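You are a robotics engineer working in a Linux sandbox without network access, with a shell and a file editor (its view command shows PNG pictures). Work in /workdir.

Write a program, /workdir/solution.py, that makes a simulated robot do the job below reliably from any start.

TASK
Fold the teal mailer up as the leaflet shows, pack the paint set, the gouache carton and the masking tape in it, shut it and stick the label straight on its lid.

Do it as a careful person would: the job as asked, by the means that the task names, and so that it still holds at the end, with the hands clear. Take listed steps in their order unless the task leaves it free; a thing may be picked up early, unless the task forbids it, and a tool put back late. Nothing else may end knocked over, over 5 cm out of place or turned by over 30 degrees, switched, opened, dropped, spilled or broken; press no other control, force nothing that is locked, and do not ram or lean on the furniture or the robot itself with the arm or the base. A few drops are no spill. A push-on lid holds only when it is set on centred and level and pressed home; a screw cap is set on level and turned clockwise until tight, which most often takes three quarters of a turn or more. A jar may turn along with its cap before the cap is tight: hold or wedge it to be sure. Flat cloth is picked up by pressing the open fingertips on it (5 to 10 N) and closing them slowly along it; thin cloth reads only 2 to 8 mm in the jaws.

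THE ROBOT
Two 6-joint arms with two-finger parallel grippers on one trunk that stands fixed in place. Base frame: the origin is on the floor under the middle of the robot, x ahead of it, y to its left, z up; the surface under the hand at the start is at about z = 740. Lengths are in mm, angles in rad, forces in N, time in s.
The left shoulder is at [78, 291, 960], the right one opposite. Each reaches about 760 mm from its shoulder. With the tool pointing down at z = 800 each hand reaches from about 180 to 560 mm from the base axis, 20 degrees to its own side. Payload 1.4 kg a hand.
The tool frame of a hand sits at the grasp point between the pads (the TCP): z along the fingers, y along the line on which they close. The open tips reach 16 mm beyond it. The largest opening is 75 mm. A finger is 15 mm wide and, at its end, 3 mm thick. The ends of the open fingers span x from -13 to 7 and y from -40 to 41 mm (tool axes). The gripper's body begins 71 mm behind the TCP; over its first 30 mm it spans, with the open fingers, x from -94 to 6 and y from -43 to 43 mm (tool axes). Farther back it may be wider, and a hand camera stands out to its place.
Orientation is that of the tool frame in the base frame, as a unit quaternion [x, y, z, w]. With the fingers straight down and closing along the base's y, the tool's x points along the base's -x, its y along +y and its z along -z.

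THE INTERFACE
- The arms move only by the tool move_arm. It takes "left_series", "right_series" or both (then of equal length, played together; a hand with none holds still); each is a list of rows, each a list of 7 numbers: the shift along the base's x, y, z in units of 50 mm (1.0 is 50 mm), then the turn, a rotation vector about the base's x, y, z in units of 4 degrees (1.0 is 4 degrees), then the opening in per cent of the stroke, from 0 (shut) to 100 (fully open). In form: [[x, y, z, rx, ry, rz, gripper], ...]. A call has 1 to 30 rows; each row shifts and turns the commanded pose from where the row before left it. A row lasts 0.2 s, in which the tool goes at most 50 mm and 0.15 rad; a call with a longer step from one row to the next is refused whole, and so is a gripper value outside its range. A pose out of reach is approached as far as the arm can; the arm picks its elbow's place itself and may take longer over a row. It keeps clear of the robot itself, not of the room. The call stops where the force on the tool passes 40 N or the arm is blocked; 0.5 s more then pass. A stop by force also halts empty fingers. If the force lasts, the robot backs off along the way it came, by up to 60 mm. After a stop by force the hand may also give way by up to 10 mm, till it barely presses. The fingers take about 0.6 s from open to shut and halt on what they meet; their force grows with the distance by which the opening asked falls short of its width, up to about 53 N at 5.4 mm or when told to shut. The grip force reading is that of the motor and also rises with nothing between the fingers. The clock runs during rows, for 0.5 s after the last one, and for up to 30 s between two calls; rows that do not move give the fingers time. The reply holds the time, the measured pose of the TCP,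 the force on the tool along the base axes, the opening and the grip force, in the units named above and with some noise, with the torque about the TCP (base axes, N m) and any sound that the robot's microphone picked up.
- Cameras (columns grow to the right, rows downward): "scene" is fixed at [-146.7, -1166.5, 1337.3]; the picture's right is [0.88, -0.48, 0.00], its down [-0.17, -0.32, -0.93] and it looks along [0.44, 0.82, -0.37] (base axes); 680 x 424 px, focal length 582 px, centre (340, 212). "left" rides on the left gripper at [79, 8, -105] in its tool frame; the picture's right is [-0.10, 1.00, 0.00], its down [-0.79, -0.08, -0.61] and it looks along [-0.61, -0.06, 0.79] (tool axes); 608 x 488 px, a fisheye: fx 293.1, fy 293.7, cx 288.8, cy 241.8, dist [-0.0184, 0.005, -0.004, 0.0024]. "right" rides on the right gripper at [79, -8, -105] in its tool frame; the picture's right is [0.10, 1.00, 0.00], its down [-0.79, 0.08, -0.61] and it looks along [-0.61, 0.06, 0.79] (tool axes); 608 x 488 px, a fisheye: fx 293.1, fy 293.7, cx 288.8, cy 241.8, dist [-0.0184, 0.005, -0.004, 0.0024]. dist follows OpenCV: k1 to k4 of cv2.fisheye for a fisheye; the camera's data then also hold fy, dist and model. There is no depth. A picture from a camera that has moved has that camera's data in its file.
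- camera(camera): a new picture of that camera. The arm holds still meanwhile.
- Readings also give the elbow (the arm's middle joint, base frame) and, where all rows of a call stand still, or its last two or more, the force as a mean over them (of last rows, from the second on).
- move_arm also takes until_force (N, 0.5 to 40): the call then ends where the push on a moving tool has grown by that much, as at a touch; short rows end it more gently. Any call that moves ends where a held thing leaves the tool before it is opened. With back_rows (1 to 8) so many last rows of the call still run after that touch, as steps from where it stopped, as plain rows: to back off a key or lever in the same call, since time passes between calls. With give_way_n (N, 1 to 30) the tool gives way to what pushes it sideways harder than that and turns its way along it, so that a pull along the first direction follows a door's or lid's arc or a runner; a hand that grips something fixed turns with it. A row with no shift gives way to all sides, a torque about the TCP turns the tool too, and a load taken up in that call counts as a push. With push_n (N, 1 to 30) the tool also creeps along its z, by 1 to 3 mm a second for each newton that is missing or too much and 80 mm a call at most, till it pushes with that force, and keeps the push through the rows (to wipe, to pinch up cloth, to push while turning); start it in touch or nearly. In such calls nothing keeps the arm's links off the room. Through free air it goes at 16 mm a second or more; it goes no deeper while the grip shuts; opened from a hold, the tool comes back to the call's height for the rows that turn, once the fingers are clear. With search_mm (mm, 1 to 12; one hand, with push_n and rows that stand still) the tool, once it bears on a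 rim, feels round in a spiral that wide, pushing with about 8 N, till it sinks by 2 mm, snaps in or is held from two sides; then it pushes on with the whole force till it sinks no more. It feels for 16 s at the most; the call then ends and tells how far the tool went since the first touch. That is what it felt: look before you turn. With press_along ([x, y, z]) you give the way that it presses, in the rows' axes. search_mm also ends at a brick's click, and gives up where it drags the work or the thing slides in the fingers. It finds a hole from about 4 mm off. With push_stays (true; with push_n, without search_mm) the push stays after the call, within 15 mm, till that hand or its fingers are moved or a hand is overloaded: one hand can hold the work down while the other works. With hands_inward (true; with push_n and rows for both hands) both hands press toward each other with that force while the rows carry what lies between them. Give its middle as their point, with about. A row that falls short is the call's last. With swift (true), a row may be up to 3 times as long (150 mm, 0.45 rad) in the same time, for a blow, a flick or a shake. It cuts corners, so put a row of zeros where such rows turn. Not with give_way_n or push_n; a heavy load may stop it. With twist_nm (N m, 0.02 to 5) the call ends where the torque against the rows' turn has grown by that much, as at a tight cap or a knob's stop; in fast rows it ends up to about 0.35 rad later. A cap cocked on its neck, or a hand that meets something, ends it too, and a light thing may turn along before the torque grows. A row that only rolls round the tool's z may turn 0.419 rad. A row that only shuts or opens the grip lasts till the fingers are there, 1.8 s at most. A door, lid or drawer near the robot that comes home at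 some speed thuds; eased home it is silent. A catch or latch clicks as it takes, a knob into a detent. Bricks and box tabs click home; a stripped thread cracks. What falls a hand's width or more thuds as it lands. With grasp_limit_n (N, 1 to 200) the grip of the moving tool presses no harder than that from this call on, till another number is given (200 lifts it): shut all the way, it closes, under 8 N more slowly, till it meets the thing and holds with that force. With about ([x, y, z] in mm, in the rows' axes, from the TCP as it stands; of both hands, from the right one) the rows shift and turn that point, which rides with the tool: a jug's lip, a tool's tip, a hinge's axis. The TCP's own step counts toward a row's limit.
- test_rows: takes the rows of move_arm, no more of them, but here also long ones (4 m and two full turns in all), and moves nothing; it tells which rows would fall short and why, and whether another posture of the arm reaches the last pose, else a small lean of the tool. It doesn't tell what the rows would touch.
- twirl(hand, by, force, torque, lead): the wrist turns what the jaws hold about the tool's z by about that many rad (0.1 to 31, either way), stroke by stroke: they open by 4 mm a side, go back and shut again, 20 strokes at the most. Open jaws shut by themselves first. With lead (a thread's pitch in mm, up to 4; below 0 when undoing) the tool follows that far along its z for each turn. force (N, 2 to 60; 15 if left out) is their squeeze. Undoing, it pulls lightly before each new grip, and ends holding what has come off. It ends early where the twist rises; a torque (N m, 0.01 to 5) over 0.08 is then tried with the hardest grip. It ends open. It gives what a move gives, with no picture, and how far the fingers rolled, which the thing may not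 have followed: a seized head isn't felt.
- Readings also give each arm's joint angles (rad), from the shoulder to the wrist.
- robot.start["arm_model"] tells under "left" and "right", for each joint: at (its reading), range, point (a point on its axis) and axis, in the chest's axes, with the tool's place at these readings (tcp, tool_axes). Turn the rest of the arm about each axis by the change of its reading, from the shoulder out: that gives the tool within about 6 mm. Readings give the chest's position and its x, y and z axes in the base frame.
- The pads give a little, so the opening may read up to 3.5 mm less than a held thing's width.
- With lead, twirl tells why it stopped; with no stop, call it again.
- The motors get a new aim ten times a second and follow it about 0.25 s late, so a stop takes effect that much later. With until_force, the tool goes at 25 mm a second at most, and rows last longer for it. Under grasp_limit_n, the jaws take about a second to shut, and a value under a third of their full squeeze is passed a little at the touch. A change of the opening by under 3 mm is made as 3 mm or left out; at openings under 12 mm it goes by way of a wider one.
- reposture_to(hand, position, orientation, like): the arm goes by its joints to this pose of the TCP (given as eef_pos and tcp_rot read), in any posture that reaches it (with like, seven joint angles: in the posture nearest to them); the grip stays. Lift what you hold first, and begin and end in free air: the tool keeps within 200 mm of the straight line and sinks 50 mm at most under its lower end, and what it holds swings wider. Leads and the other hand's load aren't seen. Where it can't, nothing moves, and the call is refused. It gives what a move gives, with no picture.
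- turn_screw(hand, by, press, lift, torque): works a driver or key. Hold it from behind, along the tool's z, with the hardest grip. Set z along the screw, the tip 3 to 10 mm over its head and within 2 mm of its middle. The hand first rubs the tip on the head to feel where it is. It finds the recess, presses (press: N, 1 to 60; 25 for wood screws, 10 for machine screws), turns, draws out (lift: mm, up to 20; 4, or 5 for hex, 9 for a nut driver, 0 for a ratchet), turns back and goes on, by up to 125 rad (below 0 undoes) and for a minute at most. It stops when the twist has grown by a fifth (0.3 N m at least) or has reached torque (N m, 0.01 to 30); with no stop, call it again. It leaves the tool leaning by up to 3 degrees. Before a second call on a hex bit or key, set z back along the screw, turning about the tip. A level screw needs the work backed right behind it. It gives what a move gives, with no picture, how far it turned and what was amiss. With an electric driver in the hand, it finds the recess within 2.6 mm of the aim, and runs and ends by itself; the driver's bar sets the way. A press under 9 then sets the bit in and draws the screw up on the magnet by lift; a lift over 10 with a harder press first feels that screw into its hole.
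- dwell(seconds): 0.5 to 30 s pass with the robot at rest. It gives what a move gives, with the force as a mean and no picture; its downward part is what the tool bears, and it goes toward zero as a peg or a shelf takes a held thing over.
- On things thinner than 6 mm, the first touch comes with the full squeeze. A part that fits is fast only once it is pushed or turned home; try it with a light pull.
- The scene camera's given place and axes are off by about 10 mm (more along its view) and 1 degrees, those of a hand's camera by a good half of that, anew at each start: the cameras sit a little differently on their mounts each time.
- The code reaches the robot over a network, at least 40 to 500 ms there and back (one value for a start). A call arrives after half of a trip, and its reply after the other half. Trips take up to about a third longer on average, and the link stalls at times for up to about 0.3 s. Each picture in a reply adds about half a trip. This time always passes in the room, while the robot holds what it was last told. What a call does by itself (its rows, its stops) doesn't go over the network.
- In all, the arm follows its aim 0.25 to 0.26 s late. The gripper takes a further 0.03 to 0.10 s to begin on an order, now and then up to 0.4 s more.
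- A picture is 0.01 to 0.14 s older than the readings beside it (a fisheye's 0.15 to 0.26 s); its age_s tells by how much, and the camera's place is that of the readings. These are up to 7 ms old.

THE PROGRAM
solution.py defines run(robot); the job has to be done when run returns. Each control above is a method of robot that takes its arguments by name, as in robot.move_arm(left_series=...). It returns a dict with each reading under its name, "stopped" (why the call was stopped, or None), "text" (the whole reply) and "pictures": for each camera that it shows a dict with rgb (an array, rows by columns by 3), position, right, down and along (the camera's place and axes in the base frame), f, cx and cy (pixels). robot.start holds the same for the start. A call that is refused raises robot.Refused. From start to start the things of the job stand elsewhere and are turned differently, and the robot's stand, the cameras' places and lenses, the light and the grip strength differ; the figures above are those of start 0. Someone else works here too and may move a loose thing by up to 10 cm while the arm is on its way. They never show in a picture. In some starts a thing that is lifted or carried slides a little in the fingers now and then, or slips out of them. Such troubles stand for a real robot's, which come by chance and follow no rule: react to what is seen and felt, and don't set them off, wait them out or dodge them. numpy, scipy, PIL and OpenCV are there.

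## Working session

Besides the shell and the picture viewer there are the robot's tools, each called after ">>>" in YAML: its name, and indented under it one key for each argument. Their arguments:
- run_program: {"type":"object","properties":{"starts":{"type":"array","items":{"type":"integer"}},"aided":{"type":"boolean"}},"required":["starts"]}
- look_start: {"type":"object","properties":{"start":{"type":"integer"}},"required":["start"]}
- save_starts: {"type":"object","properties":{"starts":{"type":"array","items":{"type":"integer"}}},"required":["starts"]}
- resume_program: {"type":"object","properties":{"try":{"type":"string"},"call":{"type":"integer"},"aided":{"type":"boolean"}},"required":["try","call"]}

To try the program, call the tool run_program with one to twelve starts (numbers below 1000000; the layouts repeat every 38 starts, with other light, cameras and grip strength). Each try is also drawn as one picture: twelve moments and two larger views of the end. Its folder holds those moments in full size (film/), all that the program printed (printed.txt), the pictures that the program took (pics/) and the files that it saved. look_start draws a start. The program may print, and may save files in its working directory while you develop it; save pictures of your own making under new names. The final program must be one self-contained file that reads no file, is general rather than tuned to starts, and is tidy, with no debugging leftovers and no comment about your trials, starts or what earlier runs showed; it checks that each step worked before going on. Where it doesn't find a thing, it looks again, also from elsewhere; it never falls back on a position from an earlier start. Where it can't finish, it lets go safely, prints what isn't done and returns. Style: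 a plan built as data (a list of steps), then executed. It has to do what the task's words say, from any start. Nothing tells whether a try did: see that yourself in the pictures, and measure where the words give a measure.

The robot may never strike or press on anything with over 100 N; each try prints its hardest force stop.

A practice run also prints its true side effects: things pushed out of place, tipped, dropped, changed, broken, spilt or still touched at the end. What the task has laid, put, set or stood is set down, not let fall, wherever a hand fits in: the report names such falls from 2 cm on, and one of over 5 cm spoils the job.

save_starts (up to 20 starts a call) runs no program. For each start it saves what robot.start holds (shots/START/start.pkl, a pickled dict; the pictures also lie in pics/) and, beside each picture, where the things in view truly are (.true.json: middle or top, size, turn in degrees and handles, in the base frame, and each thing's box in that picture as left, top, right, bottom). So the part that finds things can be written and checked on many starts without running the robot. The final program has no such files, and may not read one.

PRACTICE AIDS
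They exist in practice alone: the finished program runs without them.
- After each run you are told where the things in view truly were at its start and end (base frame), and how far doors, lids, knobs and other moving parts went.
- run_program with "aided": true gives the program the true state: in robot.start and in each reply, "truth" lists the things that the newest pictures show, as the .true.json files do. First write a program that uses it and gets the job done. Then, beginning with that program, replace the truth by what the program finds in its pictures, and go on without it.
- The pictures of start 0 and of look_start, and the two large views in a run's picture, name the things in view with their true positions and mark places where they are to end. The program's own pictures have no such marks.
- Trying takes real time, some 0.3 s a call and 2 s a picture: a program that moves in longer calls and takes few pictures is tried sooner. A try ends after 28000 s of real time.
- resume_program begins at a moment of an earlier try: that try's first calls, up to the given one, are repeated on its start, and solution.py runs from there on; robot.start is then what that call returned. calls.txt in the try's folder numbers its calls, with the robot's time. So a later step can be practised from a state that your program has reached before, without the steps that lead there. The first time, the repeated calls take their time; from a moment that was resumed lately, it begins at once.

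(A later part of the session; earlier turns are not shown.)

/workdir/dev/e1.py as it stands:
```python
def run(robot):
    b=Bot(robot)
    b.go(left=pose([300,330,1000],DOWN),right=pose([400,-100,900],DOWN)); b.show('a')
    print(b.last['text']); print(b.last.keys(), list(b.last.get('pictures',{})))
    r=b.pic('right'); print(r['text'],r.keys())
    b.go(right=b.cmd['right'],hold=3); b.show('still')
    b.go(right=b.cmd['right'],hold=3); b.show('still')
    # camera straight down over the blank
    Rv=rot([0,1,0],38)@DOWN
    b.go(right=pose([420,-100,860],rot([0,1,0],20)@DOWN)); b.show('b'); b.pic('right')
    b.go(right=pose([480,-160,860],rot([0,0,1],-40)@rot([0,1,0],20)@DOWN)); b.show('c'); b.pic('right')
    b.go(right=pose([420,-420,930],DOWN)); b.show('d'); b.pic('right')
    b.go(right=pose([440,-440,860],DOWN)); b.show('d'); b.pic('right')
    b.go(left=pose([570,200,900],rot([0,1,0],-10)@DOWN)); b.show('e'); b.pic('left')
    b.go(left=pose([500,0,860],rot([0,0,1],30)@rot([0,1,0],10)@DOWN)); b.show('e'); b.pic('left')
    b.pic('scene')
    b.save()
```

```bash
cd /workdir/v3 && cat c1.py c2.py
```

```text
"""Folds a roll-end mailer, packs it, shuts it and labels it.

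Lengths are in mm, forces in N, joint angles in rad and all other angles in degrees.
The mailer's frame has its origin under the middle of the base, x to the right and y to the back wall.
"""
import math
import re
from collections import namedtuple

import cv2
import numpy as np
from numpy.linalg import inv, norm
from scipy import ndimage
from scipy.optimize import least_squares
from scipy.spatial.transform import Rotation

TABLE = 740.0
X, Y, Z = np.eye(3)
ZERO = np.zeros(3)


class Trouble(Exception):
    """Something did not go as it should."""


# ---------------------------------------------------------------- geometry

def unit(v):
    return np.asarray(v, float) / norm(v)


def capped(v, most):
    return v * most / max(norm(v), most)


def sin(degrees):
    return math.sin(math.radians(degrees))


def cos(degrees):
    return math.cos(math.radians(degrees))


def bearing(degrees):
    return np.array([cos(degrees), sin(degrees), 0.0])


def wrap(degrees):
    return (degrees + 180) % 360 - 180


def heading(d):
    return math.degrees(math.atan2(d[1], d[0]))


def from_rotvec(v):
    return cv2.Rodrigues(np.array(v, float))[0]


def to_rotvec(R):
    return cv2.Rodrigues(np.ascontiguousarray(R))[0].ravel()


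def turn(axis, degrees):
    return from_rotvec(unit(axis) * math.radians(degrees))


def pose(p, R=np.eye(3)):
    T = np.eye(4)
    T[:3, :3], T[:3, 3] = R, p
    return T


def about(p, R):
    """The turn R about the point p."""
    return pose(p - R @ p, R)


def on_table(x, y, yaw):
    return pose([x, y, TABLE], turn(Z, yaw))


def yaw_of(T):
    return heading(T[:3, 0])


def apply(T, points):
    return np.asarray(points, float) @ T[:3, :3].T + T[:3, 3]


def shifted(T, d):
    return pose(T[:3, 3] + d, T[:3, :3])


def nudged(T, x):
    """T moved along its own axes by x[:3] and turned about them by x[3:6] degrees."""
    return T @ pose(x[:3], from_rotvec(np.radians(x[3:6])))


def difference(A, B):
    """The shift and the rotation vector that take B to A."""
    return A[:3, 3] - B[:3, 3], to_rotvec(A[:3, :3] @ B[:3, :3].T)


def agree(A, B, mm, degrees):
    d, w = difference(A, B)
    return norm(d) < mm and norm(w) < math.radians(degrees)


def blend(A, B, t):
    d, w = difference(B, A)
    return pose(A[:3, 3] + d * t, from_rotvec(w * t) @ A[:3, :3])


def aim(toward, tilt, camera):
    """Tool axes: fingers down with the hand camera on one bearing, then tilted to point toward another."""
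    x = bearing(camera)
    return turn(np.cross(bearing(toward), Z), tilt) @ np.c_[x, np.cross(-Z, x), -Z]


def lean(inward, forward):
    """Tool axes with the camera toward -y, pointing toward -x and toward +y by these angles."""
    return turn(Y, inward) @ aim(90, forward, 270)


class Picture:
    """A hand camera's picture, with its fisheye lens and its pose."""

    def __init__(self, data):
        self.rgb = data['rgb']
        self.focal = np.array([data['f'], data['fy']])
        self.centre = np.array([data['cx'], data['cy']])
        self.fisheye = np.array(data['dist'])
        axes = np.c_[data['right'], data['down'], data['along']]
        self.pose = pose(data['position'], Rotation.from_matrix(axes).as_matrix())

    def stretch(self, angle):
        return np.polyval(np.r_[self.fisheye[::-1], 1], np.minimum(angle ** 2, 2.5))

    def project(self, points, T=None):
        T = self.pose if T is None else T
        p = (np.asarray(points, float) - T[:3, 3]) @ T[:3, :3]
        r = norm(p[..., :2], axis=-1, keepdims=True) + 1e-9
        angle = np.arctan2(r, p[..., 2:])
        return p[..., :2] / r * angle * self.stretch(angle) * self.focal + self.centre

    def rays(self, pixels, T=None):
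        x = (np.asarray(pixels, float) - self.centre) / self.focal
        angle = r = norm(x, axis=-1, keepdims=True) + 1e-9
        for _ in range(5):
            angle = r / self.stretch(angle)
        return np.concatenate([x / r * np.sin(angle), np.cos(angle)], -1) @ (self.pose if T is None else T)[:3, :3].T

    def on_level(self, pixels, z):
        """Where the rays through these pixels meet the height z."""
        rays = self.rays(pixels)
        return self.pose[:3, 3] + rays * (z - self.pose[2, 3]) / rays[..., 2:]

    def sample(self, pixels):
        """Colours at a two-dimensional array of pixels; black outside the picture."""
        uv = np.asarray(pixels, np.float32)
        return cv2.remap(self.rgb.astype(np.float32), uv[..., 0], uv[..., 1], cv2.INTER_LINEAR)


# ---------------------------------------------------------------- the arms

JOINTS = [0, 1, 3, 4, 5, 6]                                     # the readings that belong to real joints
STIFFNESS = np.array([80, 80, 80, 10, 10, 10]) * 1000.0         # of the motors, N mm a radian
FLEX = np.array([0.14, 0.14, 0.14, 0.07, 0.07, 0.02])           # unread give, as a share of the motors' give
STICTION = np.radians([0.14, 0.33, 0.27, 0.25, 0.24, 0.16])     # how far a moving joint trails its command
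TIP = np.array([-2.0, 0.0, 15.0])                               # the middle of the shut fingertips, tool axes
OPEN = 75.0


class Arm:
    """One arm: its fitted kinematics, its latest readings and what it was last told."""

    def __init__(self, start, name):
        self.name, self.side = name, 1 if name == 'left' else -1
        model = start['arm_model'][name]
        chest = pose(start['chest position'], np.array(start['chest axes']).T)
        self.rest = np.array(model['at'])[JOINTS]
        self.limits = np.array(model['range'])[JOINTS].T
        self.points = apply(chest, model['point'])[JOINTS]
        self.axes = np.array([unit(chest[:3, :3] @ model['axis'][j]) for j in JOINTS])
        self.tool = chest @ pose(model['tcp'], Rotation.from_matrix(np.array(model['tool_axes']).T).as_matrix())
        self.read(start)
        self.given_mount = inv(self.reading) @ Picture(start['pictures'][name]).pose
        self.trim, self.lead = np.zeros(6), np.zeros(6)
        self.point, self.grip, self.holding, self.adrift = TIP, min(self.width, OPEN), False, False
        self.forget_commands()
        self.adopt(np.zeros(18))

    def read(self, reply):
        axes = Rotation.from_quat(reply[self.name + '_tcp_rot']).as_matrix()
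        self.reading = pose(reply[self.name + '_eef_pos'], axes)
        self.q = np.array(reply[self.name + '_joint angles'])[JOINTS]
        self.width = reply[self.name + '_grip_width']

    def forget_commands(self):
        self.sent, self.target = self.reading, self.q
        self.push, self.bend = ZERO, np.zeros(6)

    def adopt(self, fit):
        """Takes on joint offsets (6), a shift and a turn of the whole arm (6) and of its camera (6)."""
        self.fit, self.offsets = fit, np.radians(fit[:6])
        self.stand = shifted(about(self.points[0], from_rotvec(np.radians(fit[9:12]))), fit[6:9])
        self.mount = nudged(self.given_mount, fit[12:])

    def nominal(self, q):
        """The tool pose, joint points and joint axes that the controller reckons with."""
        T, points, axes = np.eye(4), [], []
        for point, axis, angle in zip(self.points, self.axes, q - self.rest):
            points.append(apply(T, point))
            axes.append(T[:3, :3] @ axis)
            T = T @ about(point, from_rotvec(axis * angle))
        return T @ self.tool, np.array(points), np.array(axes)

    def actual(self, q):
        """The real tool pose at these readings, with the offsets and the sag, and its Jacobian."""
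        T, points, axes = self.nominal(q)
        places = np.array([points[1:3].mean(0), points[2:4].mean(0), points[4], apply(T, [-35, 0, -110])])
        weights = np.array([12, 12, 4.4, 11]) * (np.array([1, 2, 3, 5]) >= np.arange(6)[:, None])
        moments = np.cross(weights @ places - weights.sum(1)[:, None] * points, -Z)
        T, points, axes = self.nominal(q + self.offsets + (moments * axes).sum(1) * FLEX / STIFFNESS)
        return self.stand @ T, np.r_[np.cross(axes, T[:3, 3] - points).T, axes.T]

    def solve(self, T, q, lever=200.0, margin=0.0):
        """Joint angles near q that bring the real tool to T, and the distance left."""
        low, high = self.limits[0] + margin, self.limits[1] - margin
        scale = np.repeat([1, lever], 3)
        for _ in range(50):
            now, J = self.actual(q)
            error, J = np.concatenate(difference(T, now)) * scale, J * scale[:, None]
            if norm(error) < 0.05:
                break
            for _ in range(2):
                step = np.linalg.solve(J.T @ J + 25 * np.eye(6), J.T @ error)
                J = J * ~((q <= low) & (step < 0) | (q >= high) & (step > 0))
            if np.abs(step).max() < 1e-4:
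                break
            q = np.clip(q + step * min(1, 0.4 / np.abs(step).max()), low, high)
        return q, norm(error)

    def leeway(self, *poses):
        """How far the joints stay from their limits at these poses; below zero if one is out of reach."""
        found = [self.solve(T, self.rest) for T in poses]
        return min(-left / 100 if left > 1 else min(*(q - self.limits[0]), *(self.limits[1] - q), q[2] - 0.4) for q, left in found)

    def loaded(self):
        """The joint readings with the give that the present load adds to them unread."""
        return self.q + FLEX * (self.q - self.target - self.bend)

    def now(self):
        return self.actual(self.loaded())[0]

    def goal(self):
        return self.actual(self.target)[0]

    def point_jacobian(self, q):
        T, J = self.actual(q)
        return J[:3] + np.cross(J[3:].T, T[:3, :3] @ self.point).T

    def give(self):
        """The compliance at the working point, mm a newton, in base axes."""
        J = self.point_jacobian(self.target)
        return J * (1 + FLEX) / STIFFNESS @ J.T

    def command(self, q, push):
        """The pose to ask for so that the joints end at q while the working point pushes with this force."""
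        bend = self.point_jacobian(q).T @ push * (1 + FLEX) / STIFFNESS
        self.lead = np.clip(self.lead + (q + bend - self.target - self.bend) / 0.002, -1, 1)
        self.target, self.bend, self.push = q, bend, push
        return self.nominal(q + bend + self.trim + STICTION * self.lead)[0]

    def row(self, T, push, grip):
        """One row of move_arm toward the real pose T."""
        (q, left), self.grip = self.solve(T, self.target), grip
        if left > 5:
            raise Trouble(f'the {self.name} hand cannot reach {T[:3, 3].round()}')
        d, w = difference(self.command(q, push), self.sent)
        if norm(d) < 0.1 and norm(w) < 1e-3:
            d = w = ZERO
        d, w = capped(d, 49.5), capped(w, 0.148)
        self.sent = pose(self.sent[:3, 3] + d, from_rotvec(w) @ self.sent[:3, :3])
        return [float(v) for v in (*d / 50, *np.degrees(w) / 4, 100 * self.grip / OPEN)]


def rows_needed(A, f, B, g, step):
    """How many rows take a tool from pose A and push f to B and g; it slows down where it comes into touch."""
    d, w = difference(B, A)
    most = (min(step, 3.5), 0.13, 1) if g.any() and not f.any() else (step, min(0.13, step / 120), 3)
    return max(1, math.ceil(max(norm(v) / m for v, m in zip((d, w, g - f), most)) - 0.01))


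class Rig:
    """Both arms and their cameras."""

    def __init__(self, robot):
        self.robot, self.clicks = robot, 0
        self.left, self.right = self.arms = [Arm(robot.start, name) for name in ('left', 'right')]

    def move(self, ways, step=30, rest=0, **options):
        """Plays ways {arm: [(pose, push, opening), ...]} together, step mm a row, then stands for some rows."""
        stops = {arm: [(arm.goal(), arm.push, arm.grip)] + way for arm, way in ways.items()}
        dense = {arm: [] for arm in ways}
        for k in range(1, max(map(len, stops.values()))):
            legs = {arm: (way[min(k, len(way)) - 1], way[min(k, len(way) - 1)]) for arm, way in stops.items()}
            n = max(rows_needed(*first[:2], *last[:2], step) for first, last in legs.values())
            for arm, ((A, f, u), (B, g, v)) in legs.items():
                dense[arm] += [(blend(A, B, t), f + (g - f) * t, u + (v - u) * t) for t in np.arange(1, n + 1) / n]
        self.play({arm: way + way[-1:] * rest for arm, way in dense.items()}, options)

    def play(self, ways, options):
        """Sends ways with one stop a row. A panel that springs out of open jaws halts both arms; they go on from there."""
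        while any(ways.values()):
            standing = {arm: [(arm.goal(), arm.push, arm.grip)] for arm in self.arms}
            halt = self.send({arm.name + '_series': [arm.row(*stop) for stop in way[:30]]
                              for arm, way in ways.items()}, options)
            if halt:
                self.move({**standing, **{arm: [way[halt - 1]] for arm, way in ways.items()}}, step=10)
            ways = {arm: way[halt or 30:] for arm, way in ways.items()}

    def send(self, rows, options):
        """Plays rows; gives the number of the row in which a harmless halt came, if one did."""
        reply = self.robot.move_arm(**rows, **options)
        stopped, self.clicks = reply['stopped'], self.clicks + reply['text'].count('click')
        for arm in self.arms:
            before = arm.reading
            arm.read(reply)
            if stopped or arm.name + ' hand out of reach' in reply['text']:
                arm.forget_commands()
                arm.sent, arm.adrift = arm.reading if arm.name + '_series' in rows else before, True
        halt = re.search(r'row (\d+) \((\w+) hand\): the held thing left', stopped or '')
        if halt and not getattr(self, halt[2]).holding:
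            return int(halt[1])
        if stopped or 'out of reach' in reply['text']:
            raise Trouble(f"a move was cut short: {stopped or 'out of reach'}")

    def travel(self, arm, poses):
        """Takes a free hand straight through these poses, turning it as its joints allow."""
        way, q = [], arm.target
        for T in poses:
            goal = arm.solve(T, arm.rest, lever=40, margin=0.03)[0]
            start = arm.actual(q)[0]
            d, w = difference(arm.actual(goal)[0], start)
            n = math.ceil(max(norm(d) / 36, norm(w) / 0.11, np.abs(goal - q).max() / 0.15, 0.1))
            for t in np.arange(1, n + 1) / n:
                between = q + (goal - q) * t
                straight = pose(start[:3, 3] + d * t, arm.actual(between)[0][:3, :3])
                way.append((arm.actual(arm.solve(straight, between, lever=40, margin=0.03)[0])[0], ZERO, arm.grip))
            q = goal
        self.move({arm: way}, step=42, rest=1)
        if arm.adrift:
            self.anchor(arm)

    def cross(self, arm, end, over=0):
        """Takes a free hand up to a height over the table, across, and down to a pose."""
        z = max(arm.goal()[2, 3], end[2, 3], TABLE + over)
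        self.travel(arm, [shifted(T, Z * (z - T[2, 3])) for T in (arm.goal(), end)] + [end])

    def anchor(self, arm):
        """After a stop the commanded pose is only roughly known; this sets it outright."""
        try:
            arm.read(self.robot.reposture_to(
                hand=arm.name, position=arm.sent[:3, 3].tolist(), like=np.insert(arm.q, 2, 0).tolist(),
                orientation=Rotation.from_matrix(arm.sent[:3, :3]).as_quat().tolist()))
            arm.adrift = False
        except self.robot.Refused:
            pass

    def look(self, arm):
        picture = Picture(self.robot.camera(camera=arm.name)['pictures'][arm.name])
        picture.pose = arm.now() @ arm.mount
        return picture


class Hand:
    """An arm that works in the frame of a thing; with mirror -1 that frame's x is read the other way round."""

    def __init__(self, rig, arm, thing, mirror=1):
        self.rig, self.arm, self.thing = rig, arm, thing
        self.flip, self.flip_tool = np.diag([mirror, 1.0, 1.0]), np.diag([1.0, mirror, 1.0])
        self.work_with(TIP)

    def work_with(self, point):
        """Makes this point of the tool the one that places and pushes refer to."""
        self.point, self.arm.point = np.array(point, float), self.flip_tool @ point

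    def axes(self):
        return self.thing.frame[:3, :3] @ self.flip

    def pose(self, p, R):
        return pose(self.thing.frame[:3, 3] + self.axes() @ (p - R @ self.point), self.axes() @ R @ self.flip_tool)

    def local(self, T):
        """The working point and the tool axes of a tool pose."""
        R = self.axes().T @ T[:3, :3] @ self.flip_tool
        return self.axes().T @ (T[:3, 3] - self.thing.frame[:3, 3]) + R @ self.point, R

    def tip(self):
        return self.local(self.arm.now())[0]

    def goal(self):
        return self.local(self.arm.goal())

    def way(self, *stops):
        """Stops are (place, tool axes), followed by a push and an opening where these are wanted."""
        def stop(p, R, push=ZERO, grip=self.arm.grip):
            return self.pose(np.array(p, float), R), self.axes() @ push, grip

        return {self.arm: [stop(*s) for s in stops]}

    def move(self, *stops, step=20, rest=0, grip=None, **options):
        if grip is not None:
            self.arm.grip = grip
        self.rig.move(self.way(*stops), step, rest, **options)

    def push(self, force, rest=1, **options):
        self.move((*self.goal(), np.array(force, float)), rest=rest, **options)

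    def wait(self, seconds):
        self.push(self.axes().T @ self.arm.push, rest=round(seconds * 5))

    def go(self, p, R, over=0, back=30, grip=None):
        """Rises to a height, crosses over, and comes in along the fingers."""
        if grip is not None:
            self.arm.grip = grip
        self.rig.cross(self.arm, self.pose(p - R[:, 2] * back, R), over)
        if back:
            self.move((p, R), step=12, rest=1)

    def withdraw(self, distance):
        """Eases off and backs out along the fingers."""
        p, R = self.goal()
        self.move((p, R), (p - R[:, 2] * distance, R), step=15)

    def press(self, p, R, force, over=100):
        """Sets the shut fingertips on a point from above and presses on it."""
        p = np.array(p, float)
        self.work_with(TIP)
        self.go(p + Z * 11, R, over, grip=0)
        self.move((p, R, -Z), (p, R, np.array(force, float)), step=10, rest=1)

    def pinch(self, p, R, opening, widths, over=0, back=45):
        """Shuts the jaws on a wall of the mailer, whose thickness has to lie between two widths."""
        p = np.array(p, float)
        self.work_with(TIP)
        self.go(p, R, over, back, opening)
        self.move((p, R), grip=0, rest=5, grasp_limit_n=200)
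        if not widths[0] <= self.arm.width <= widths[1]:
            raise Trouble(f'the {self.arm.name} jaws shut to {self.arm.width:.1f} mm')

    def let_go(self, opening, distance):
        self.move(self.goal(), step=8)
        self.move(self.goal(), grip=opening, rest=3)
        self.withdraw(distance)

    def shove(self, end):
        """Slides the thing in the jaws over the table."""
        (p, R), start, way = self.goal(), self.thing.frame, []
        for t in np.linspace(0, 1, 5):
            self.thing.frame = blend(start, end, t)
            way += self.way((p, R, -Z))[self.arm]
        self.rig.move({self.arm: way}, step=12, rest=2)

    def stroke(self, stops, force, most, strut=0):
        """Pushes a panel through stops (place, normal, way up the panel, tool axes), as hard as it takes.

        With a strut force the pad bears on the panel's cut edge instead; gives whether it stayed there.
        """
        forces = np.array([force, 0.0])
        for k, (p, *ways, R) in enumerate(stops + stops[-1:] * 4):
            self.move((p, R, (forces - [0, strut]) @ ways), step=8 if norm(p - self.goal()[0]) < 18 else 12)
            lag, ways = np.array(ways) @ (p - self.tip()), np.array(ways) @ self.axes().T
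            if strut and lag[1] > max(2 * strut, 14):
                return False
            if k >= len(stops) - 1 and (lag[0] < 1.5 or forces[0] == most):
                break
            forces += np.clip(0.8 * np.linalg.solve(ways @ self.arm.give() @ ways.T, lag), -2, 3)
            forces[0] = np.clip(forces[0], 0, most)
            forces[1] = np.clip(forces[1], -0.4 * forces[0], 0.4 * forces[0]) * (not strut)
        return True


def together(steps):
    """Takes hands through steps {hand: (place, tool axes, normal)}; each pushes till it no longer trails along its normal."""
    forces = {hand: ZERO for step in steps for hand in step}
    for step in steps:
        for _ in range(4):
            ways = {hand.arm: hand.way((p, R, forces[hand]))[hand.arm] for hand, (p, R, _) in step.items()}
            next(iter(step)).rig.move(ways, step=5, rest=1)
            lags = {hand: p - hand.tip() for hand, (p, _, _) in step.items()}
            for hand, lag in lags.items():
                more = 0.7 * np.linalg.solve(hand.axes().T @ hand.arm.give() @ hand.axes(), lag)
                forces[hand] = capped(forces[hand] + capped(more, 2), 8)
            if all(lags[hand] @ normal < 2 for hand, (_, _, normal) in step.items()):
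                break
```

```bash
cd /workdir/v3 && cat c3.py c4.py d1.py
```

```text
# ---------------------------------------------------------------- the mailer

BOARD = 3.0
SIDES = (1, -1)


def die_cut():
    """name: (parent, a point of the crease, the way from the crease to the free edge, outline), lying flat."""
    def whole(half):
        return half + [(-x, y) for x, y in half[::-1]]

    notch = [(5.5, -101.6), (9.5, -105.5), (10.9, -111)]
    panels = {
        'base': (None, None, None, whole([(93.2, -56.5), (93.2, 56.5)])),
        'front': ('base', (0, -56.5), (0, -1), whole(notch + [(89.9, -111), (89.9, -56.5)])),
        'back': ('base', (0, 56.5), (0, 1), whole([(89.9, 56.5), (89.9, 111.7)])),
        'lid': ('back', (0, 111.7), (0, 1), whole([(82, 111.7), (82, 221)])),
        'flap': ('lid', (0, 221), (0, 1), whole([(77, 221), (77, 248), (74.5, 258), (68.5, 264), (60, 267.5)])),
    }
    ear = [(89.9, 59), (137.7, 59), (141.9, 63.5), (141.9, 93.3), (117.5, 107.3), (89.9, 109.4)]
    wing = [(82, 113), (89.9, 115.5), (103, 123), (112, 133.5), (127.5, 159.5), (127.5, 198), (82, 213.5)]
    for s in SIDES:
        for name, parent, outline in (
                ('front ear', 'front', [(x, -y) for x, y in ear]), ('back ear', 'back', ear), ('wing', 'lid', wing),
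                ('outer', 'base', [(93.2, -57), (148.3, -57), (148.3, 57), (93.2, 57)]),
                ('top', ('outer', s), [(148.3, -53.8), (155.1, -53.8), (155.1, 53.8), (148.3, 53.8)]),
                ('inner', ('top', s), [(155.1, -53.8), (208, -50.4), (208, 50.4), (155.1, 53.8)])):
            panels[name, s] = (parent, (s * outline[0][0], 0), (s, 0), [(s * x, y) for x, y in outline])
    return panels


PANELS = die_cut()


def panel_pose(name, angles):
    """Carries points of the flat blank to where they lie with the creases at these angles."""
    parent, point, out, _ = PANELS[name]
    if parent is None:
        return np.eye(4)
    crease = about(np.r_[point, BOARD / 2], turn((out[1], -out[0], 0), angles.get(name, 0)))
    return panel_pose(parent, angles) @ crease


def spot(name, angles, r, along):
    """A point r from a panel's crease on its outer face, the face's normal and the way up the panel."""
    _, point, out, _ = PANELS[name]
    P, out = panel_pose(name, angles), np.r_[out, 0]
    return apply(P, np.r_[point, 0] + out * r + np.abs(np.cross(out, Z)) * along), P[:3, 2], P[:3, :3] @ out


def hangs_on(name, crease):
    return name == crease or name is not None and hangs_on(PANELS[name][0], crease)


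def flat_map():
    """The number of the panel at each half millimetre of the flat blank, and -1 beside it."""
    cells = np.full((1200, 1200), -1, np.int16)
    for k, panel in enumerate(PANELS.values()):
        cv2.fillPoly(cells, [np.int32(np.round(np.array(panel[3]) * 2 + 600))], k)
    return cells


FLAT = flat_map()


def panel_at(points):
    return FLAT[tuple(np.clip(points[..., k] * 2 + 600.5, 0, 1199).astype(int) for k in (1, 0))]


def rim(step=5.0):
    """Points round all panels of the flat blank; for each the way along the edge, the way out and the panel's number."""
    found = []
    for k, panel in enumerate(PANELS.values()):
        corners = np.c_[panel[3], np.zeros(len(panel[3]))]
        sense = np.sign(np.cross(corners, np.roll(corners, -1, 0))[:, 2].sum())
        for a, b in zip(corners, np.roll(corners, -1, 0)):
            way, n = unit(b - a), math.ceil(norm(b - a) / step)
            found += [(a + (b - a) * t, way, np.cross(way, Z) * sense, k) for t in np.arange(1, n) / n]
    return [np.array(column) for column in zip(*found)]


RIM, RIM_WAY, RIM_OUT, RIM_PANEL = rim()
RIM_CUT = panel_at(RIM + RIM_OUT * 1.2) < 0


def panel_poses(angles):
    return np.array([panel_pose(name, angles) for name in PANELS])


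def carried(poses, points):
    return np.einsum('nij,nj->ni', poses[:, :3, :3], points) + poses[:, :3, 3]


# ---------------------------------------------------------------- seeing the mailer

def is_teal(rgb):
    r, g, b = np.moveaxis(np.asarray(rgb, np.float32), -1, 0)
    return ((g - r) / (g + r + 20) > 0.14) & (g > 0.76 * b)


def teal_votes(rgb):
    """1 for the mailer's teal, 0 for what is as dark as the robot, and -1 for all else."""
    return np.where(is_teal(rgb), 1.0, -1.0 * (rgb[..., 0] > 85))


def sight_lines(poses, eye, rays):
    """How far each ray goes till it meets each panel; infinite where it misses."""
    back = inv(poses)
    eyes, rays = back[:, :3, :3] @ eye + back[:, :3, 3], np.einsum('kij,nj->kni', back[:, :3, :3], rays)
    t = (BOARD * (eyes[:, 2:] > BOARD / 2) - eyes[:, 2:]) / (rays[..., 2] + 1e-9)
    hit = panel_at(eyes[:, None] + rays * t[..., None]) == np.arange(len(poses))[:, None]
    return np.where(hit & (t > 0), t, np.inf)


def teal_borders(picture, T, angles):
    """The rim points at which teal should end, seen from T in the mailer's frame: panels, flat points, pixels, normals."""
    poses, eye = panel_poses(angles), T[:3, 3]
    P = poses[RIM_PANEL]
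    upper = ((eye - carried(P, RIM)) * P[:, :3, 2]).sum(1, keepdims=True) > BOARD / 2
    near, far = RIM + Z * BOARD * upper, RIM + Z * BOARD * ~upper
    uv, *others = (picture.project(carried(P, p), T) for p in (near, near + RIM_WAY, near + RIM_OUT, far))
    along, out, edge = np.array(others) - uv
    normals = along[:, ::-1] * [1, -1] / (norm(along, axis=1, keepdims=True) + 1e-9)
    normals *= np.sign((out * normals).sum(1, keepdims=True))
    inside, *outside = (sight_lines(poses, eye, picture.rays(uv + k * normals, T)) for k in (-2.5, 1.5, 4))
    own = inside[RIM_PANEL, np.arange(len(RIM))]
    shown = np.isfinite(own) & (np.minimum(inside, outside[0]).min(0) > np.minimum(own, norm(carried(P, near) - eye, axis=1)) - 3)
    alone = np.isinf(outside).all((0, 1)) | RIM_CUT & ((edge * normals).sum(1) > 1.3)
    keep = shown & alone & (norm(along, axis=1) > 0.2)
    return RIM_PANEL[keep], near[keep], uv[keep], normals[keep]


def find_edges(picture, pixels, normals, reach):
    """How far along each normal teal ends, whether it does, and whether the robot leaves that place in view."""
    t = np.arange(-reach - 4, reach + 4.01, 0.5)
    rgb = picture.sample(np.r_[pixels[:, None] + t[:, None] * normals[:, None], np.zeros((1, len(t), 2))])[:-1]
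    green, tint = rgb[..., 1], rgb[..., 1] - rgb[..., 0]
    k, rows = np.arange(8, len(t) - 8), np.arange(len(pixels))[:, None]
    fall = tint[:, k - 2] + tint[:, k - 1] - tint[:, k + 1] - tint[:, k + 2]
    fall *= is_teal(rgb)[:, k - 5] & (tint[:, k + 3] < 0.6 * tint[:, k - 5]) & (green[:, k + 8] > 0.6 * green[:, k - 5])
    fall *= 1 - 0.5 * np.abs(t[k]) / reach
    window = fall.argmax(1)[:, None] + 8 + np.arange(-4, 5)
    slope = np.maximum(tint[rows, window - 1] - tint[rows, window + 1], 0) ** 2 + 1e-6
    clear = (teal_votes(rgb[:, len(t) // 2 + np.array([-8, 8])]) != 0).all(1)
    return (slope * t[window]).sum(1) / slope.sum(1), fall.max(1) > 12, clear


def agreement(picture, T, angles, reach, crease='base'):
    """How many border points of the panels that hang on a crease find their edge, and how many are in view."""
    panels, _, pixels, normals = teal_borders(picture, T, angles)
    chosen = np.array([hangs_on(name, crease) for name in PANELS])[panels]
    offsets, good, clear = find_edges(picture, pixels[chosen], normals[chosen], reach)
    return (good * np.maximum(1 - (offsets / (reach + 1)) ** 2, 0)).sum(), (good | clear).sum()


def fit_borders(picture, frame, angles, free=(), slack=(1.0, 0.3), reaches=(16, 10, 6, 3, 2)):
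    """Fits the mailer's frame and its free creases to a picture whose camera may be off by slack (mm, degrees).

    Gives the frame, the angles and the camera's pose in that frame.
    """
    spread = np.r_[30, 30, 8, np.repeat(slack, 3), [15] * len(free)]
    x = np.zeros(len(spread))

    def state(x):
        F = nudged(frame, [x[0], x[1], 0, 0, 0, x[2]])
        return F, {**angles, **{name: angles.get(name, 0) + d for name, d in zip(free, x[9:])}}, inv(F) @ nudged(picture.pose, x[3:9])

    for reach in reaches:
        _, bent, T = state(x)
        panels, points, pixels, normals = teal_borders(picture, T, bent)
        offsets, good, _ = find_edges(picture, pixels, normals, reach)
        if good.sum() < 12:
            break

        def misfit(x):
            _, bent, T = state(x)
            return (((picture.project(carried(panel_poses(bent)[panels], points), T) - pixels) * normals).sum(1) - offsets)[good]

        errors = misfit(x)
        J = np.array([(misfit(x + 0.05 * e) - errors) / 0.05 for e in np.eye(len(x))]).T
        for _ in range(6):
            scale = max(0.5, 1.5 * np.median(np.abs(errors)))
            W = J.T / (1 + (errors / (2 * scale)) ** 2) / 4
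            step = -np.linalg.solve(W @ J + np.diag(spread ** -2.0), W @ errors + x / spread ** 2)
            x, errors = x + step, errors + J @ step
    return state(x)


def find_blank(picture):
    """The flat blank's frame as one picture suggests it, by matching its shape to a view from above."""
    cell = 6.0
    xs, ys = np.arange(-100, 950, cell), np.arange(-650, 650, cell)
    grid = np.stack([*np.meshgrid(xs, ys), np.full((len(ys), len(xs)), TABLE)], -1)
    votes, best = np.float32(teal_votes(picture.sample(picture.project(grid)))), (0, np.eye(4))
    patch = np.stack([*np.meshgrid(*[np.arange(-50, 51) * cell] * 2), np.zeros((101, 101))], -1)
    for yaw in range(0, 360, 4):
        shape = np.float32(panel_at(patch @ turn(Z, yaw)) >= 0)
        shape = 2 * shape - cv2.dilate(shape, np.ones((13, 13)))
        _, score, _, (i, j) = cv2.minMaxLoc(cv2.filter2D(votes, -1, shape, borderType=cv2.BORDER_CONSTANT))
        best = max(best, (score, on_table(xs[i], ys[j], yaw)), key=lambda b: b[0])
    return best[1]


def find_folded(picture, frame, angles):
    """The frame near a former one at which a partly folded mailer covers the most teal."""
    points = carried(panel_poses(angles)[RIM_PANEL], RIM - RIM_OUT * 5)[::5]
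    shifts = np.stack([*np.mgrid[-130:131:10, -130:131:10], np.zeros((27, 27))], -1).reshape(-1, 3)
    best = (-np.inf, frame)
    for yaw in range(-42, 43, 6):
        F = nudged(frame, [0, 0, 0, 0, 0, yaw])
        scores = teal_votes(picture.sample(picture.project(apply(F, points) + shifts[:, None]))).sum(1)
        best = max(best, (scores.max(), shifted(F, shifts[scores.argmax()])), key=lambda b: b[0])
    return best[1]


class Mailer:
    """Where the mailer is taken to lie, and how far each of its creases is taken to be bent."""

    def __init__(self):
        self.frame, self.angles = None, dict.fromkeys(PANELS, 0.0)

    def points(self):
        return apply(self.frame, carried(panel_poses(self.angles)[RIM_PANEL], RIM))

    def fit(self, picture, frame, free):
        """Its frame and angles by one picture, starting from a frame; also the share of its borders that agree."""
        frame, angles, T = fit_borders(picture, frame, self.angles, free)
        for crease in free:
            found, shown = agreement(picture, T, angles, 2, crease)
            if found < 0.7 * shown + 2:
                def score(angle):
                    found, shown = agreement(picture, T, {**angles, crease: angle}, 5, crease)
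                    return found - 0.4 * shown - abs(angle - self.angles[crease]) / 40

                frame, angles, T = fit_borders(picture, frame, {**angles, crease: max(range(-48, 125, 6), key=score)},
                                               free, reaches=(6, 3, 2))
        found, shown = agreement(picture, T, angles, 2)
        return found / max(shown, 50), frame, angles

    def locate(self, picture, free):
        """Updates the frame and the free creases; gives whether the picture showed the mailer clearly."""
        best = self.fit(picture, self.frame, free)
        if best[0] < 0.7:
            rough = find_blank(picture) if self.angles['back'] < 20 else find_folded(picture, self.frame, self.angles)
            best = max(best, self.fit(picture, rough, free), key=lambda b: b[0])
        if best[0] > 0.5:
            _, self.frame, self.angles = best
        return best[0] > 0.5
# ---------------------------------------------------------------- calibration

FIT_SPREAD = np.array([1.5, 2, 2, 4, 3, 3, 30, 30, 30, 0.5, 1, 0.5, 4, 4, 4, 1.5, 1.5, 1.5])

# Views of the blank: the hand's aim, then its place outward, inward and up from the blank's middle.
SURVEY_VIEWS = [
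    ((0, 0, 180), (-60, -30, 250)), ((0, 0, 180), (-70, 0, 170)), ((0, 0, 180), (-120, -30, 120)),
    ((40, 35, 220), (0, 0, 110)), ((70, 40, 150), (-20, 20, 110)), ((0, 15, 110), (-20, 30, 110)),
    ((-70, 35, 200), (-30, 0, 110)), ((0, 20, 260), (-20, -30, 110)), ((50, 45, 290), (-10, 0, 110)),
    ((0, 30, 180), (30, 0, 100)),
]


class Survey:
    """Fits the kinematics of both arms to views of the blank, which may have been moved between them."""

    def __init__(self, rig):
        self.arms, self.views, self.frames = rig.arms, [], []
        self.first = [(arm.q, arm.reading[:3, 3]) for arm in self.arms]

    def count(self, arm):
        return sum(view[0] is arm for view in self.views)

    def add(self, arm, camera, frame, moved):
        """Takes in a view; camera is its pose in the blank's frame. Gives the blank's frame."""
        if moved or not self.frames:
            self.frames.append(frame)
        self.views.append((arm, arm.loaded(), camera, len(self.frames) - 1, arm.target + arm.trim - arm.q))
        x = np.concatenate([arm.fit for arm in self.arms] + [np.zeros(3 * len(self.frames))])
        self.frames = self.adopt(least_squares(self.misfit, x, loss='soft_l1', f_scale=2, max_nfev=12).x)
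        return self.frames[-1]

    def adopt(self, x):
        for arm, fit in zip(self.arms, x[:36].reshape(2, 18)):
            arm.adopt(fit)
        return [nudged(F, [a, b, 0, 0, 0, c]) for F, (a, b, c) in zip(self.frames, x[36:].reshape(-1, 3))]

    def misfit(self, x):
        frames, out = self.adopt(x), [x[:36] / np.tile(FIT_SPREAD, 2), x[36:] / 100]
        for arm, q, camera, k, _ in self.views:
            d, w = difference(arm.actual(q)[0], frames[k] @ camera @ inv(arm.mount))
            out += [d / 0.8, w * 330]
        out += [(arm.actual(q)[0][:3, 3] - p) / 10 for arm, (q, p) in zip(self.arms, self.first)]
        return np.concatenate(out)

    def trim(self, arm):
        """Makes up for the steady part of the joints' lag behind their commands."""
        views = [view for view in self.views if view[0] is arm][1:]
        jacobians = [arm.actual(view[1])[1] * np.repeat([1, 100], 3)[:, None] for view in views]
        normal = sum(J.T @ J for J in jacobians) + 100 ** 2 * np.eye(6)
        arm.trim = np.linalg.solve(normal, sum(J.T @ J @ view[4] for J, view in zip(jacobians, views)))


# ---------------------------------------------------------------- the other things

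def block(length, width, height, corner=0.0):
    """Points round the top and the foot of a block with rounded corners."""
    ring = [np.sign(bearing(a)) * [length / 2 - corner, width / 2 - corner, 0] + corner * bearing(a)
            for a in np.arange(7.5, 360, 15)]
    return np.r_[ring, ring + Z * height]


class Thing:
    """A small rigid thing: its shape, its colour and where it is taken to be."""

    def __init__(self, name, size, corner, colour, squeeze=0):
        self.name, self.size, self.colour, self.squeeze = name, np.array(size, float), colour, squeeze
        self.points, self.round, self.frame = block(*size, corner), corner == size[0] / 2, None

    def alike(self, frame):
        """The frames in which the thing looks as it does in this one."""
        return [frame @ pose(ZERO, turn(Z, yaw)) for yaw in range(0, 360, 30 if self.round else 180)]


class Place:
    """A frame for a hand to work in."""

    def __init__(self, frame):
        self.frame = frame


def tints(picture):
    """Brightness and two colour ratios of each pixel, all taken against the table top's."""
    rgb = cv2.GaussianBlur(picture.rgb, (0, 0), 0.6).astype(np.float32) + 6
    r, g, b = np.moveaxis(rgb, -1, 0)
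    layers = np.log(np.stack([g, r / g, g / b]))
    wood = (r > 1.15 * b) & (r > g) & (g > b)
    wood &= g >= np.percentile(g[wood], 60) if wood.any() else False
    return layers - (np.median(layers[:, wood], 1) if wood.any() else np.array([5.3, 0.15, 0.28]))[:, None, None]


COLOURS = {
    'red': lambda light, warm, yellow: (warm > 0.2) & (yellow < 0.4 * warm - 0.1) & (light > -2.6),
    'blue': lambda light, warm, yellow: (yellow < -0.45) & (yellow < warm - 0.1) & (warm < -0.12) & (light > -2.2),
    'yellow': lambda light, warm, yellow: (yellow > 0.33) & (warm < 0.2) & (light > -1.2),
    'white': lambda light, warm, yellow: (light > -0.35) & (yellow < -0.13) & (warm < -0.04) & (warm > -0.3),
    'table': lambda light, warm, yellow: (light > -0.6) & (np.abs(yellow) < 0.09) & (np.abs(warm) < 0.06),
}
COMPASS = np.array([bearing(a)[:2] for a in range(0, 360, 10)]).T


def patches(picture, colour):
    """The convex outlines of a picture's patches of one colour."""
    mask = np.uint8(COLOURS[colour](*tints(picture)))
    if colour == 'white':
        mask = cv2.morphologyEx(mask, cv2.MORPH_OPEN, np.ones((3, 3)))
    _, groups = cv2.connectedComponents(cv2.dilate(mask, np.ones((5, 5))))
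    found = [np.argwhere((groups == k) & (mask > 0))[:, ::-1] for k in np.nonzero(np.bincount(groups[mask > 0]) > 40)[0]]
    return [cv2.convexHull(np.int32(pixels))[:, 0].astype(float) for pixels in found]


def fit_outline(picture, hull, points, frame, spread=(1e3, 1e3, 0, 0, 0, 1e3)):
    """Moves a frame, within a spread along and about its axes, till the points fill a hull; also gives the misfit in mm."""
    seen = (hull @ COMPASS).max(0)
    scale = norm(frame[:3, 3] - picture.pose[:3, 3]) / picture.focal[0]

    def misfit(x):
        shown = (picture.project(apply(nudged(frame, x[:6] * np.sign(spread)), points)) @ COMPASS).max(0)
        return np.r_[shown - seen + x[6], x / np.r_[np.maximum(spread, 1e-2), 0.7]]

    x = least_squares(misfit, np.zeros(7), loss='soft_l1', max_nfev=15).x
    fit = least_squares(misfit, x, loss='cauchy', max_nfev=10)
    return nudged(frame, fit.x[:6] * np.sign(spread)), np.abs(fit.fun[:len(seen)] - fit.x[6] / 2).mean() * scale


def find_thing(picture, thing, level, within):
    """The frame of a thing that lies at a height, at a place which passes a test; None if it is not to be seen."""
    best = (2.5, None)
    for hull in patches(picture, thing.colour):
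        top = picture.on_level(hull, TABLE + level + thing.size[2] * 0.7)
        (x, y), sides, yaw = cv2.minAreaRect(np.float32(top[:, :2]))
        if 0.7 < max(sides) / thing.size[0] < 2 and within(x, y):
            for angle in [0] if thing.round else (yaw, yaw + 90):
                frame, misfit = fit_outline(picture, hull, thing.points, shifted(on_table(x, y, angle), Z * level))
                best = min(best, (misfit, frame), key=lambda b: b[0])
    return best[1]
```

```bash
cd /workdir/v3 && cat d2.py e1.py
```

```text
# ---------------------------------------------------------------- room on the table

CELL = 10
FLOOR_PLAN = np.stack([*np.mgrid[100:860:CELL, -700:800:CELL], np.full((76, 150), TABLE)], -1)
FEEDER = block(120, 142, 0) + [0, 38, 0]        # with the label that stands out from it, in the label's frame
LABEL_HEIGHT = 75.0


def cells_of(points):
    return (points - FLOOR_PLAN[0, 0])[..., :2] / CELL


def covered_by(*shapes):
    """The cells of the floor plan that lie in the convex hull of one of these sets of points."""
    cells = np.zeros(FLOOR_PLAN.shape[:2], np.uint8)
    for points in shapes:
        cv2.fillConvexPoly(cells, cv2.convexHull(np.int32(cells_of(points)[:, ::-1] + 0.5)), 1)
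    return cells > 0


class Clearance:
    """Tells how far points lie from some cells of the floor plan; below zero inside them."""

    def __init__(self, taken):
        self.field = CELL * (ndimage.distance_transform_edt(~taken) - ndimage.distance_transform_edt(taken) + taken - 0.5)

    def __call__(self, points):
        return ndimage.map_coordinates(self.field, np.moveaxis(cells_of(points), -1, 0), order=1, mode='nearest')


class Room:
    """The table top: where its near edge runs, and how far a point is from what has to stay as it stands."""

    def __init__(self, pictures, loose, feeder):
        wood = np.zeros(FLOOR_PLAN.shape[:2], bool)
        for picture in pictures:
            mask, uv = np.float32(COLOURS['table'](*tints(picture))), np.float32(picture.project(FLOOR_PLAN))
            wood |= cv2.remap(cv2.blur(mask, (3, 3)), uv[..., 0], uv[..., 1], cv2.INTER_LINEAR) > 0.7
        top = np.uint8(ndimage.binary_opening(wood, np.ones((3, 3))) | covered_by(*loose))
        groups, _ = ndimage.label(cv2.morphologyEx(top, cv2.MORPH_CLOSE, np.ones((5, 5))))
        top = groups == np.bincount(groups[groups > 0]).argmax()
        self.edge = FLOOR_PLAN[0, 0, 0] + CELL * np.median((top & wood).argmax(0)[(top & wood).any(0)])
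        self.clear = Clearance(~top & (FLOOR_PLAN[..., 0] > self.edge + 35) | covered_by(feeder))

    def station(self, yaw, wish, xs, ys, envelope):
        """The frame, near a wished place, in which the points of an envelope are clear."""
        places = np.array([(x, y, TABLE) for x in range(*xs, 5) for y in range(*ys, 5)])
        crowding = np.maximum(12 - self.clear(places[:, None] + envelope @ turn(Z, yaw).T), 0)
        cost = norm(places[:, :2] - wish, axis=1) + 5 * crowding.max(1) + crowding.sum(1) / 2
        return on_table(*places[cost.argmin(), :2], yaw)


def area(x0, x1, y0, y1):
    return np.array([(x, y, 0) for x in np.linspace(x0, x1, (x1 - x0) // 25 + 2) for y in np.linspace(y0, y1, (y1 - y0) // 25 + 2)])


# The mailer's stations: its yaw, the wished place, the reach of the arms in x and y, and the room it and the hands need.
SIDEWAYS = (0, (390, -20), (370, 430), (-70, 45), np.r_[RIM[::4], area(-100, 70, -200, -110)])
FACING = (-90, (400, 30), (370, 430), (-20, 150), np.r_[area(-200, 305, -90, 90), area(-127, 127, 0, 165)])
CLOSING = (-82, (390, 0), (375, 405), (-20, 40), area(-130, 160, -110, 150))

# Nooks in the blank's outline in which a fingertip can stand: the place, and the way out.
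NOOKS = {'notch': ((0, -107, 0), (0, -1, 0))}
for s in SIDES:
    NOOKS['front', s] = ((s * 146, -59, 0), (s * 0.8, -0.6, 0))
    NOOKS['back', s] = ((s * 146, 59, 0), (s * 0.8, 0.6, 0))
    NOOKS['flap', s] = ((s * 84, 221, 0), (s * 0.8, 0.6, 0))
PAIRS = np.array([[NOOKS[name] for name in pair[::order]] for s in SIDES for order in SIDES for pair in (
    (('front', s), ('back', -s)), (('flap', s), ('front', -s)), (('flap', s), 'notch'))], float)


def shoulder(arm):
    """The foot of the axis that the arm swings about."""
    return np.r_[arm.points[0, :2], TABLE]


def standing(arm, p):
    """The tool pose with the shut fingertips standing at p, leaning only as far as the reach demands."""
    d = p - shoulder(arm)
    tilt = np.clip((norm(d[:2]) - 400) / 4.5, 0, 42)
    R = aim(heading(d), tilt, heading(-d) - 30 * arm.side)
    return pose(p + Z * 7 * sin(tilt) - R @ TIP, R)


def route(arms, room, goods, start, end):
    """The next stretch of the blank's way to a frame: a pair of nooks (left hand, right hand) and frames to pass."""
    steps = np.array([15, 20, 20])
    grid = np.stack(np.mgrid[0:24, -6:10, -13:11], -1) * steps + [yaw_of(end), *end[:2, 3]]
    frames = np.array([on_table(x, y, yaw) for yaw, x, y in grid.reshape(-1, 3)])

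    def places(points):
        return np.einsum('fij,...j->...fi', frames[:, :3, :3], points) + frames[:, :3, 3]

    def short(value, least):
        return np.maximum(least - value, 0)

    outline = places(RIM[RIM_CUT][::3])
    lack = short(np.minimum(room.clear(outline), goods(outline)).min(0), 25) + short(places(Y * 46)[:, 0], room.edge + 70)
    tips = places(PAIRS[:, :, 0] + 8 * PAIRS[:, :, 1])
    lack = lack + short(tips[:, 0, :, 1] - tips[:, 1, :, 1], 180) / 2
    for arm, tip in zip(arms, np.moveaxis(tips, 1, 0)):
        r = norm(tip - shoulder(arm), axis=-1)
        bulk = tip + (tip - shoulder(arm)) @ turn(Z, 30 * arm.side) * (np.interp(r, [400, 560], [55, 10]) / r)[..., None]
        lack += short(r, 240) + short(520, r) + short(tip[..., 0], max(290, room.edge + 15))
        lack += short(room.clear(bulk), 60) + short(goods(tip), 35)
    cost = (1 + (lack / 6) ** 2).reshape(len(PAIRS), *grid.shape[:3])

    lengths = norm(np.stack(np.mgrid[0:1, -1:2, -1:2, -1:2], -1) * [0, 1.5, 1, 1], axis=-1)
    value = np.where((grid == grid[0, 6, 13]).all(-1), cost, 1e9)
    for _ in range(45):
        value = np.minimum(value, cost + ndimage.grey_erosion(value, structure=-lengths, mode='wrap'))
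        value = np.minimum(value, cost + value.min(0) + 15)
        value[:, :, [0, -1]] = value[..., [0, -1]] = 1e9

    offsets = (grid - [yaw_of(start), *start[:2, 3]])
    offsets[..., 0] = wrap(offsets[..., 0])
    node = np.array(np.unravel_index(norm(offsets[:, 1:-1, 1:-1] / steps, axis=-1).argmin(), grid[:, 1:-1, 1:-1].shape[:3])) + [0, 1, 1]
    pair, way = value[(slice(None), *node)].argmin(), []
    for _ in range(60):
        near = (node + np.argwhere(lengths[0] >= 0) - 1) % grid.shape[:3]
        onward = value[(pair, *near.T)] + np.where(lengths > 0, lengths, 1e9).ravel()
        if onward.min() > value[(pair, *node)] - cost[(pair, *node)] + 1e-3:
            break
        node = near[onward.argmin()]
        way.append(frames[np.ravel_multi_index(node, grid.shape[:3])])
    return PAIRS[pair], way[::-2][::-1] or [end]


# ---------------------------------------------------------------- the job

class Job:
    """All that is known about the robot and the things."""

    def __init__(self, robot):
        self.rig, self.mailer = Rig(robot), Mailer()
        self.goods = {thing.name: thing for thing in (
            Thing('gouache carton', (92, 28, 22), 0, 'blue', 8), Thing('paint set', (72, 54, 21), 3, 'red', 22),
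            Thing('masking tape', (50, 50, 19), 25, 'yellow', 8))}
        self.label = Thing('label', (80, 66, 0), 0, 'white')
        self.calibrated, self.room, self.stations, self.work_area = False, None, {}, None

    def hands(self, side):
        """The hand on this side of the mailer and the other one, in a frame that has that side at +x."""
        near, far = self.rig.arms[::-side]
        return Hand(self.rig, near, self.mailer, side), Hand(self.rig, far, self.mailer, side)

    def retire(self, arm, end, over=150):
        if not agree(arm.goal(), end, 25, 5):
            self.rig.travel(arm, [shifted(arm.goal(), Z * max(0, TABLE + over - arm.goal()[2, 3])), end])

    def park(self, arm):
        self.retire(arm, pose([270, arm.side * 330, TABLE + 220], aim(0, 0, 180)))

    def stand_by(self, arm, offset=ZERO):
        """Takes a hand to its side of the mailer, from where its camera looks at it."""
        x, y = np.clip(self.mailer.frame[:2, 3], [320, -110], [430, 110])
        arm.grip = 0
        self.retire(arm, pose([x - 30, y + arm.side * 190, TABLE + 215] + offset, aim(-65 * arm.side, 22, 180)))

    def sight(self, arm, *free):
        """Finds the mailer and the angles of some creases with one hand's camera; gives the picture."""
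        for offset in ZERO, np.array([-30, 0, 70]), np.array([20, arm.side * 80, 50]):
            self.stand_by(arm, offset)
            picture = self.rig.look(arm)
            if self.mailer.locate(picture, free):
                return picture
        raise Trouble('the mailer is not to be made out')

    def let_go(self):
        """Brings both hands to safety, whatever they were doing; goods in the jaws are first set down."""
        for arm in sorted(self.rig.arms, key=lambda arm: arm.push[2] < -5):
            hand = Hand(self.rig, arm, Place(on_table(0, 0, 0)))
            try:
                if arm.holding and arm.width > 15:
                    p, R = hand.goal()
                    hand.move((p * [1, 1, 0] + Z * 8, R), step=5, until_force=8)
            except Trouble:
                pass
            arm.holding = False
            try:
                hand.let_go(min(arm.width + 25, OPEN), 55 * (hand.tip()[2] < 210))
                self.park(arm)
            except Trouble as trouble:
                print(f'the {arm.name} hand is not free: {trouble}')


# ---------------------------------------------------------------- getting ready

def calibrate(job):
    """Fits the kinematics of both arms to views of the blank from many postures."""
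    rig, mailer, survey = job.rig, job.mailer, Survey(job.rig)

    def view(arm):
        picture = rig.look(arm)
        frame, _, camera = fit_borders(picture, find_blank(picture), {}, (), (15, 3), (30, 20, 12, 6, 3, 2))
        found, shown = agreement(picture, camera, {}, 2)
        if found > max(70, 0.7 * shown):
            slack = 15 if survey.count(arm) >= 3 else 70
            moved = mailer.frame is None or norm(apply(frame, RIM) - apply(mailer.frame, RIM), axis=1).max() > slack
            mailer.frame = survey.add(arm, camera, frame, moved)

    for arm, other in (rig.arms, rig.arms[::-1]):
        job.park(other)
        for (toward, tilt, camera), (out, inward, up) in SURVEY_VIEWS:
            middle = on_table(400, 0, 0)[:3, 3] if mailer.frame is None else apply(mailer.frame, Y * 40)
            middle[:2] = np.clip(middle[:2], [340, -130], [440, 130])
            way = heading(middle - shoulder(arm))
            T = pose(middle + bearing(way) * out + bearing(way - 90 * arm.side) * inward + Z * up,
                     aim(way - arm.side * toward, tilt, way - arm.side * camera))
            for _ in range(10):
                if arm.leeway(T) < 0.15:
                    T = shifted(T, -15 * bearing(way))
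            rig.travel(arm, [T])
            view(arm)
        if survey.count(arm) < 6:
            raise Trouble(f'the {arm.name} camera does not show the blank')
        survey.trim(arm)
    job.calibrated = True


def lookouts(arm):
    """Poses from which a hand's camera overlooks its half of the table."""
    for x, y, z in (290, 120, 290), (280, 340, 290), (290, 550, 290), (400, 450, 270), (410, 230, 270), (410, 60, 270):
        yield pose([x, y * arm.side, TABLE + z], aim(0, 3, 180))


def spy(job, thing, picture):
    """Looks for one of the goods or for the label on its feeder in a picture."""
    if thing is not job.label:
        frame = find_thing(picture, thing, 0, lambda x, y: 120 < x < 760 and -300 < y < 680)
    else:
        frame = find_thing(picture, thing, LABEL_HEIGHT, lambda x, y: 150 < x < 700 and -660 < y < -100)
        if frame is not None:
            def brightness(frame):
                return np.median(picture.sample(picture.project(apply(frame, area(-45, 45, 50, 95)))[None]))

            frame = min(thing.alike(frame), key=brightness)
            if brightness(frame) > 0.6 * picture.sample(picture.project(frame[:3, 3])[None, None]).max() + 25:
                frame = None
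    if frame is not None:
        thing.frame = frame
    return frame is not None


def search(job, arm, things, least=0):
    """Looks from one lookout after another till it has seen these things; gives the pictures."""
    pictures, missing, arm.grip = [], set(things), 0
    for T in lookouts(arm):
        job.rig.cross(arm, T) if not pictures else job.rig.travel(arm, [T])
        pictures.append(job.rig.look(arm))
        missing -= {thing for thing in things if spy(job, thing, pictures[-1])}
        if not missing and len(pictures) >= least:
            return pictures
    raise Trouble('not to be seen: ' + ', '.join(thing.name for thing in missing))


def look_round(job):
    """Maps the table, finds the goods and the label, and chooses the mailer's stations."""
    rig, goods = job.rig, list(job.goods.values())
    pictures = search(job, rig.right, [job.label], 3)
    job.park(rig.right)
    pictures += search(job, rig.left, goods, 3)
    loose = [job.mailer.points()] + [apply(thing.frame, block(*thing.size + 30)) for thing in goods]
    job.room = Room(pictures, loose, apply(job.label.frame, FEEDER))
    job.stations = {name: job.room.station(*needs) for name, needs in
                    (('sideways', SIDEWAYS), ('facing', FACING), ('closing', CLOSING))}
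    sideways, facing, _ = job.stations.values()
    disc = block(430, 430, 0, 215)
    job.work_area = Clearance(covered_by(
        np.r_[apply(sideways, np.r_[RIM, disc, area(-40, 50, 260, 315)]), apply(facing, np.r_[disc, area(-255, 0, -60, 90)])]))
```

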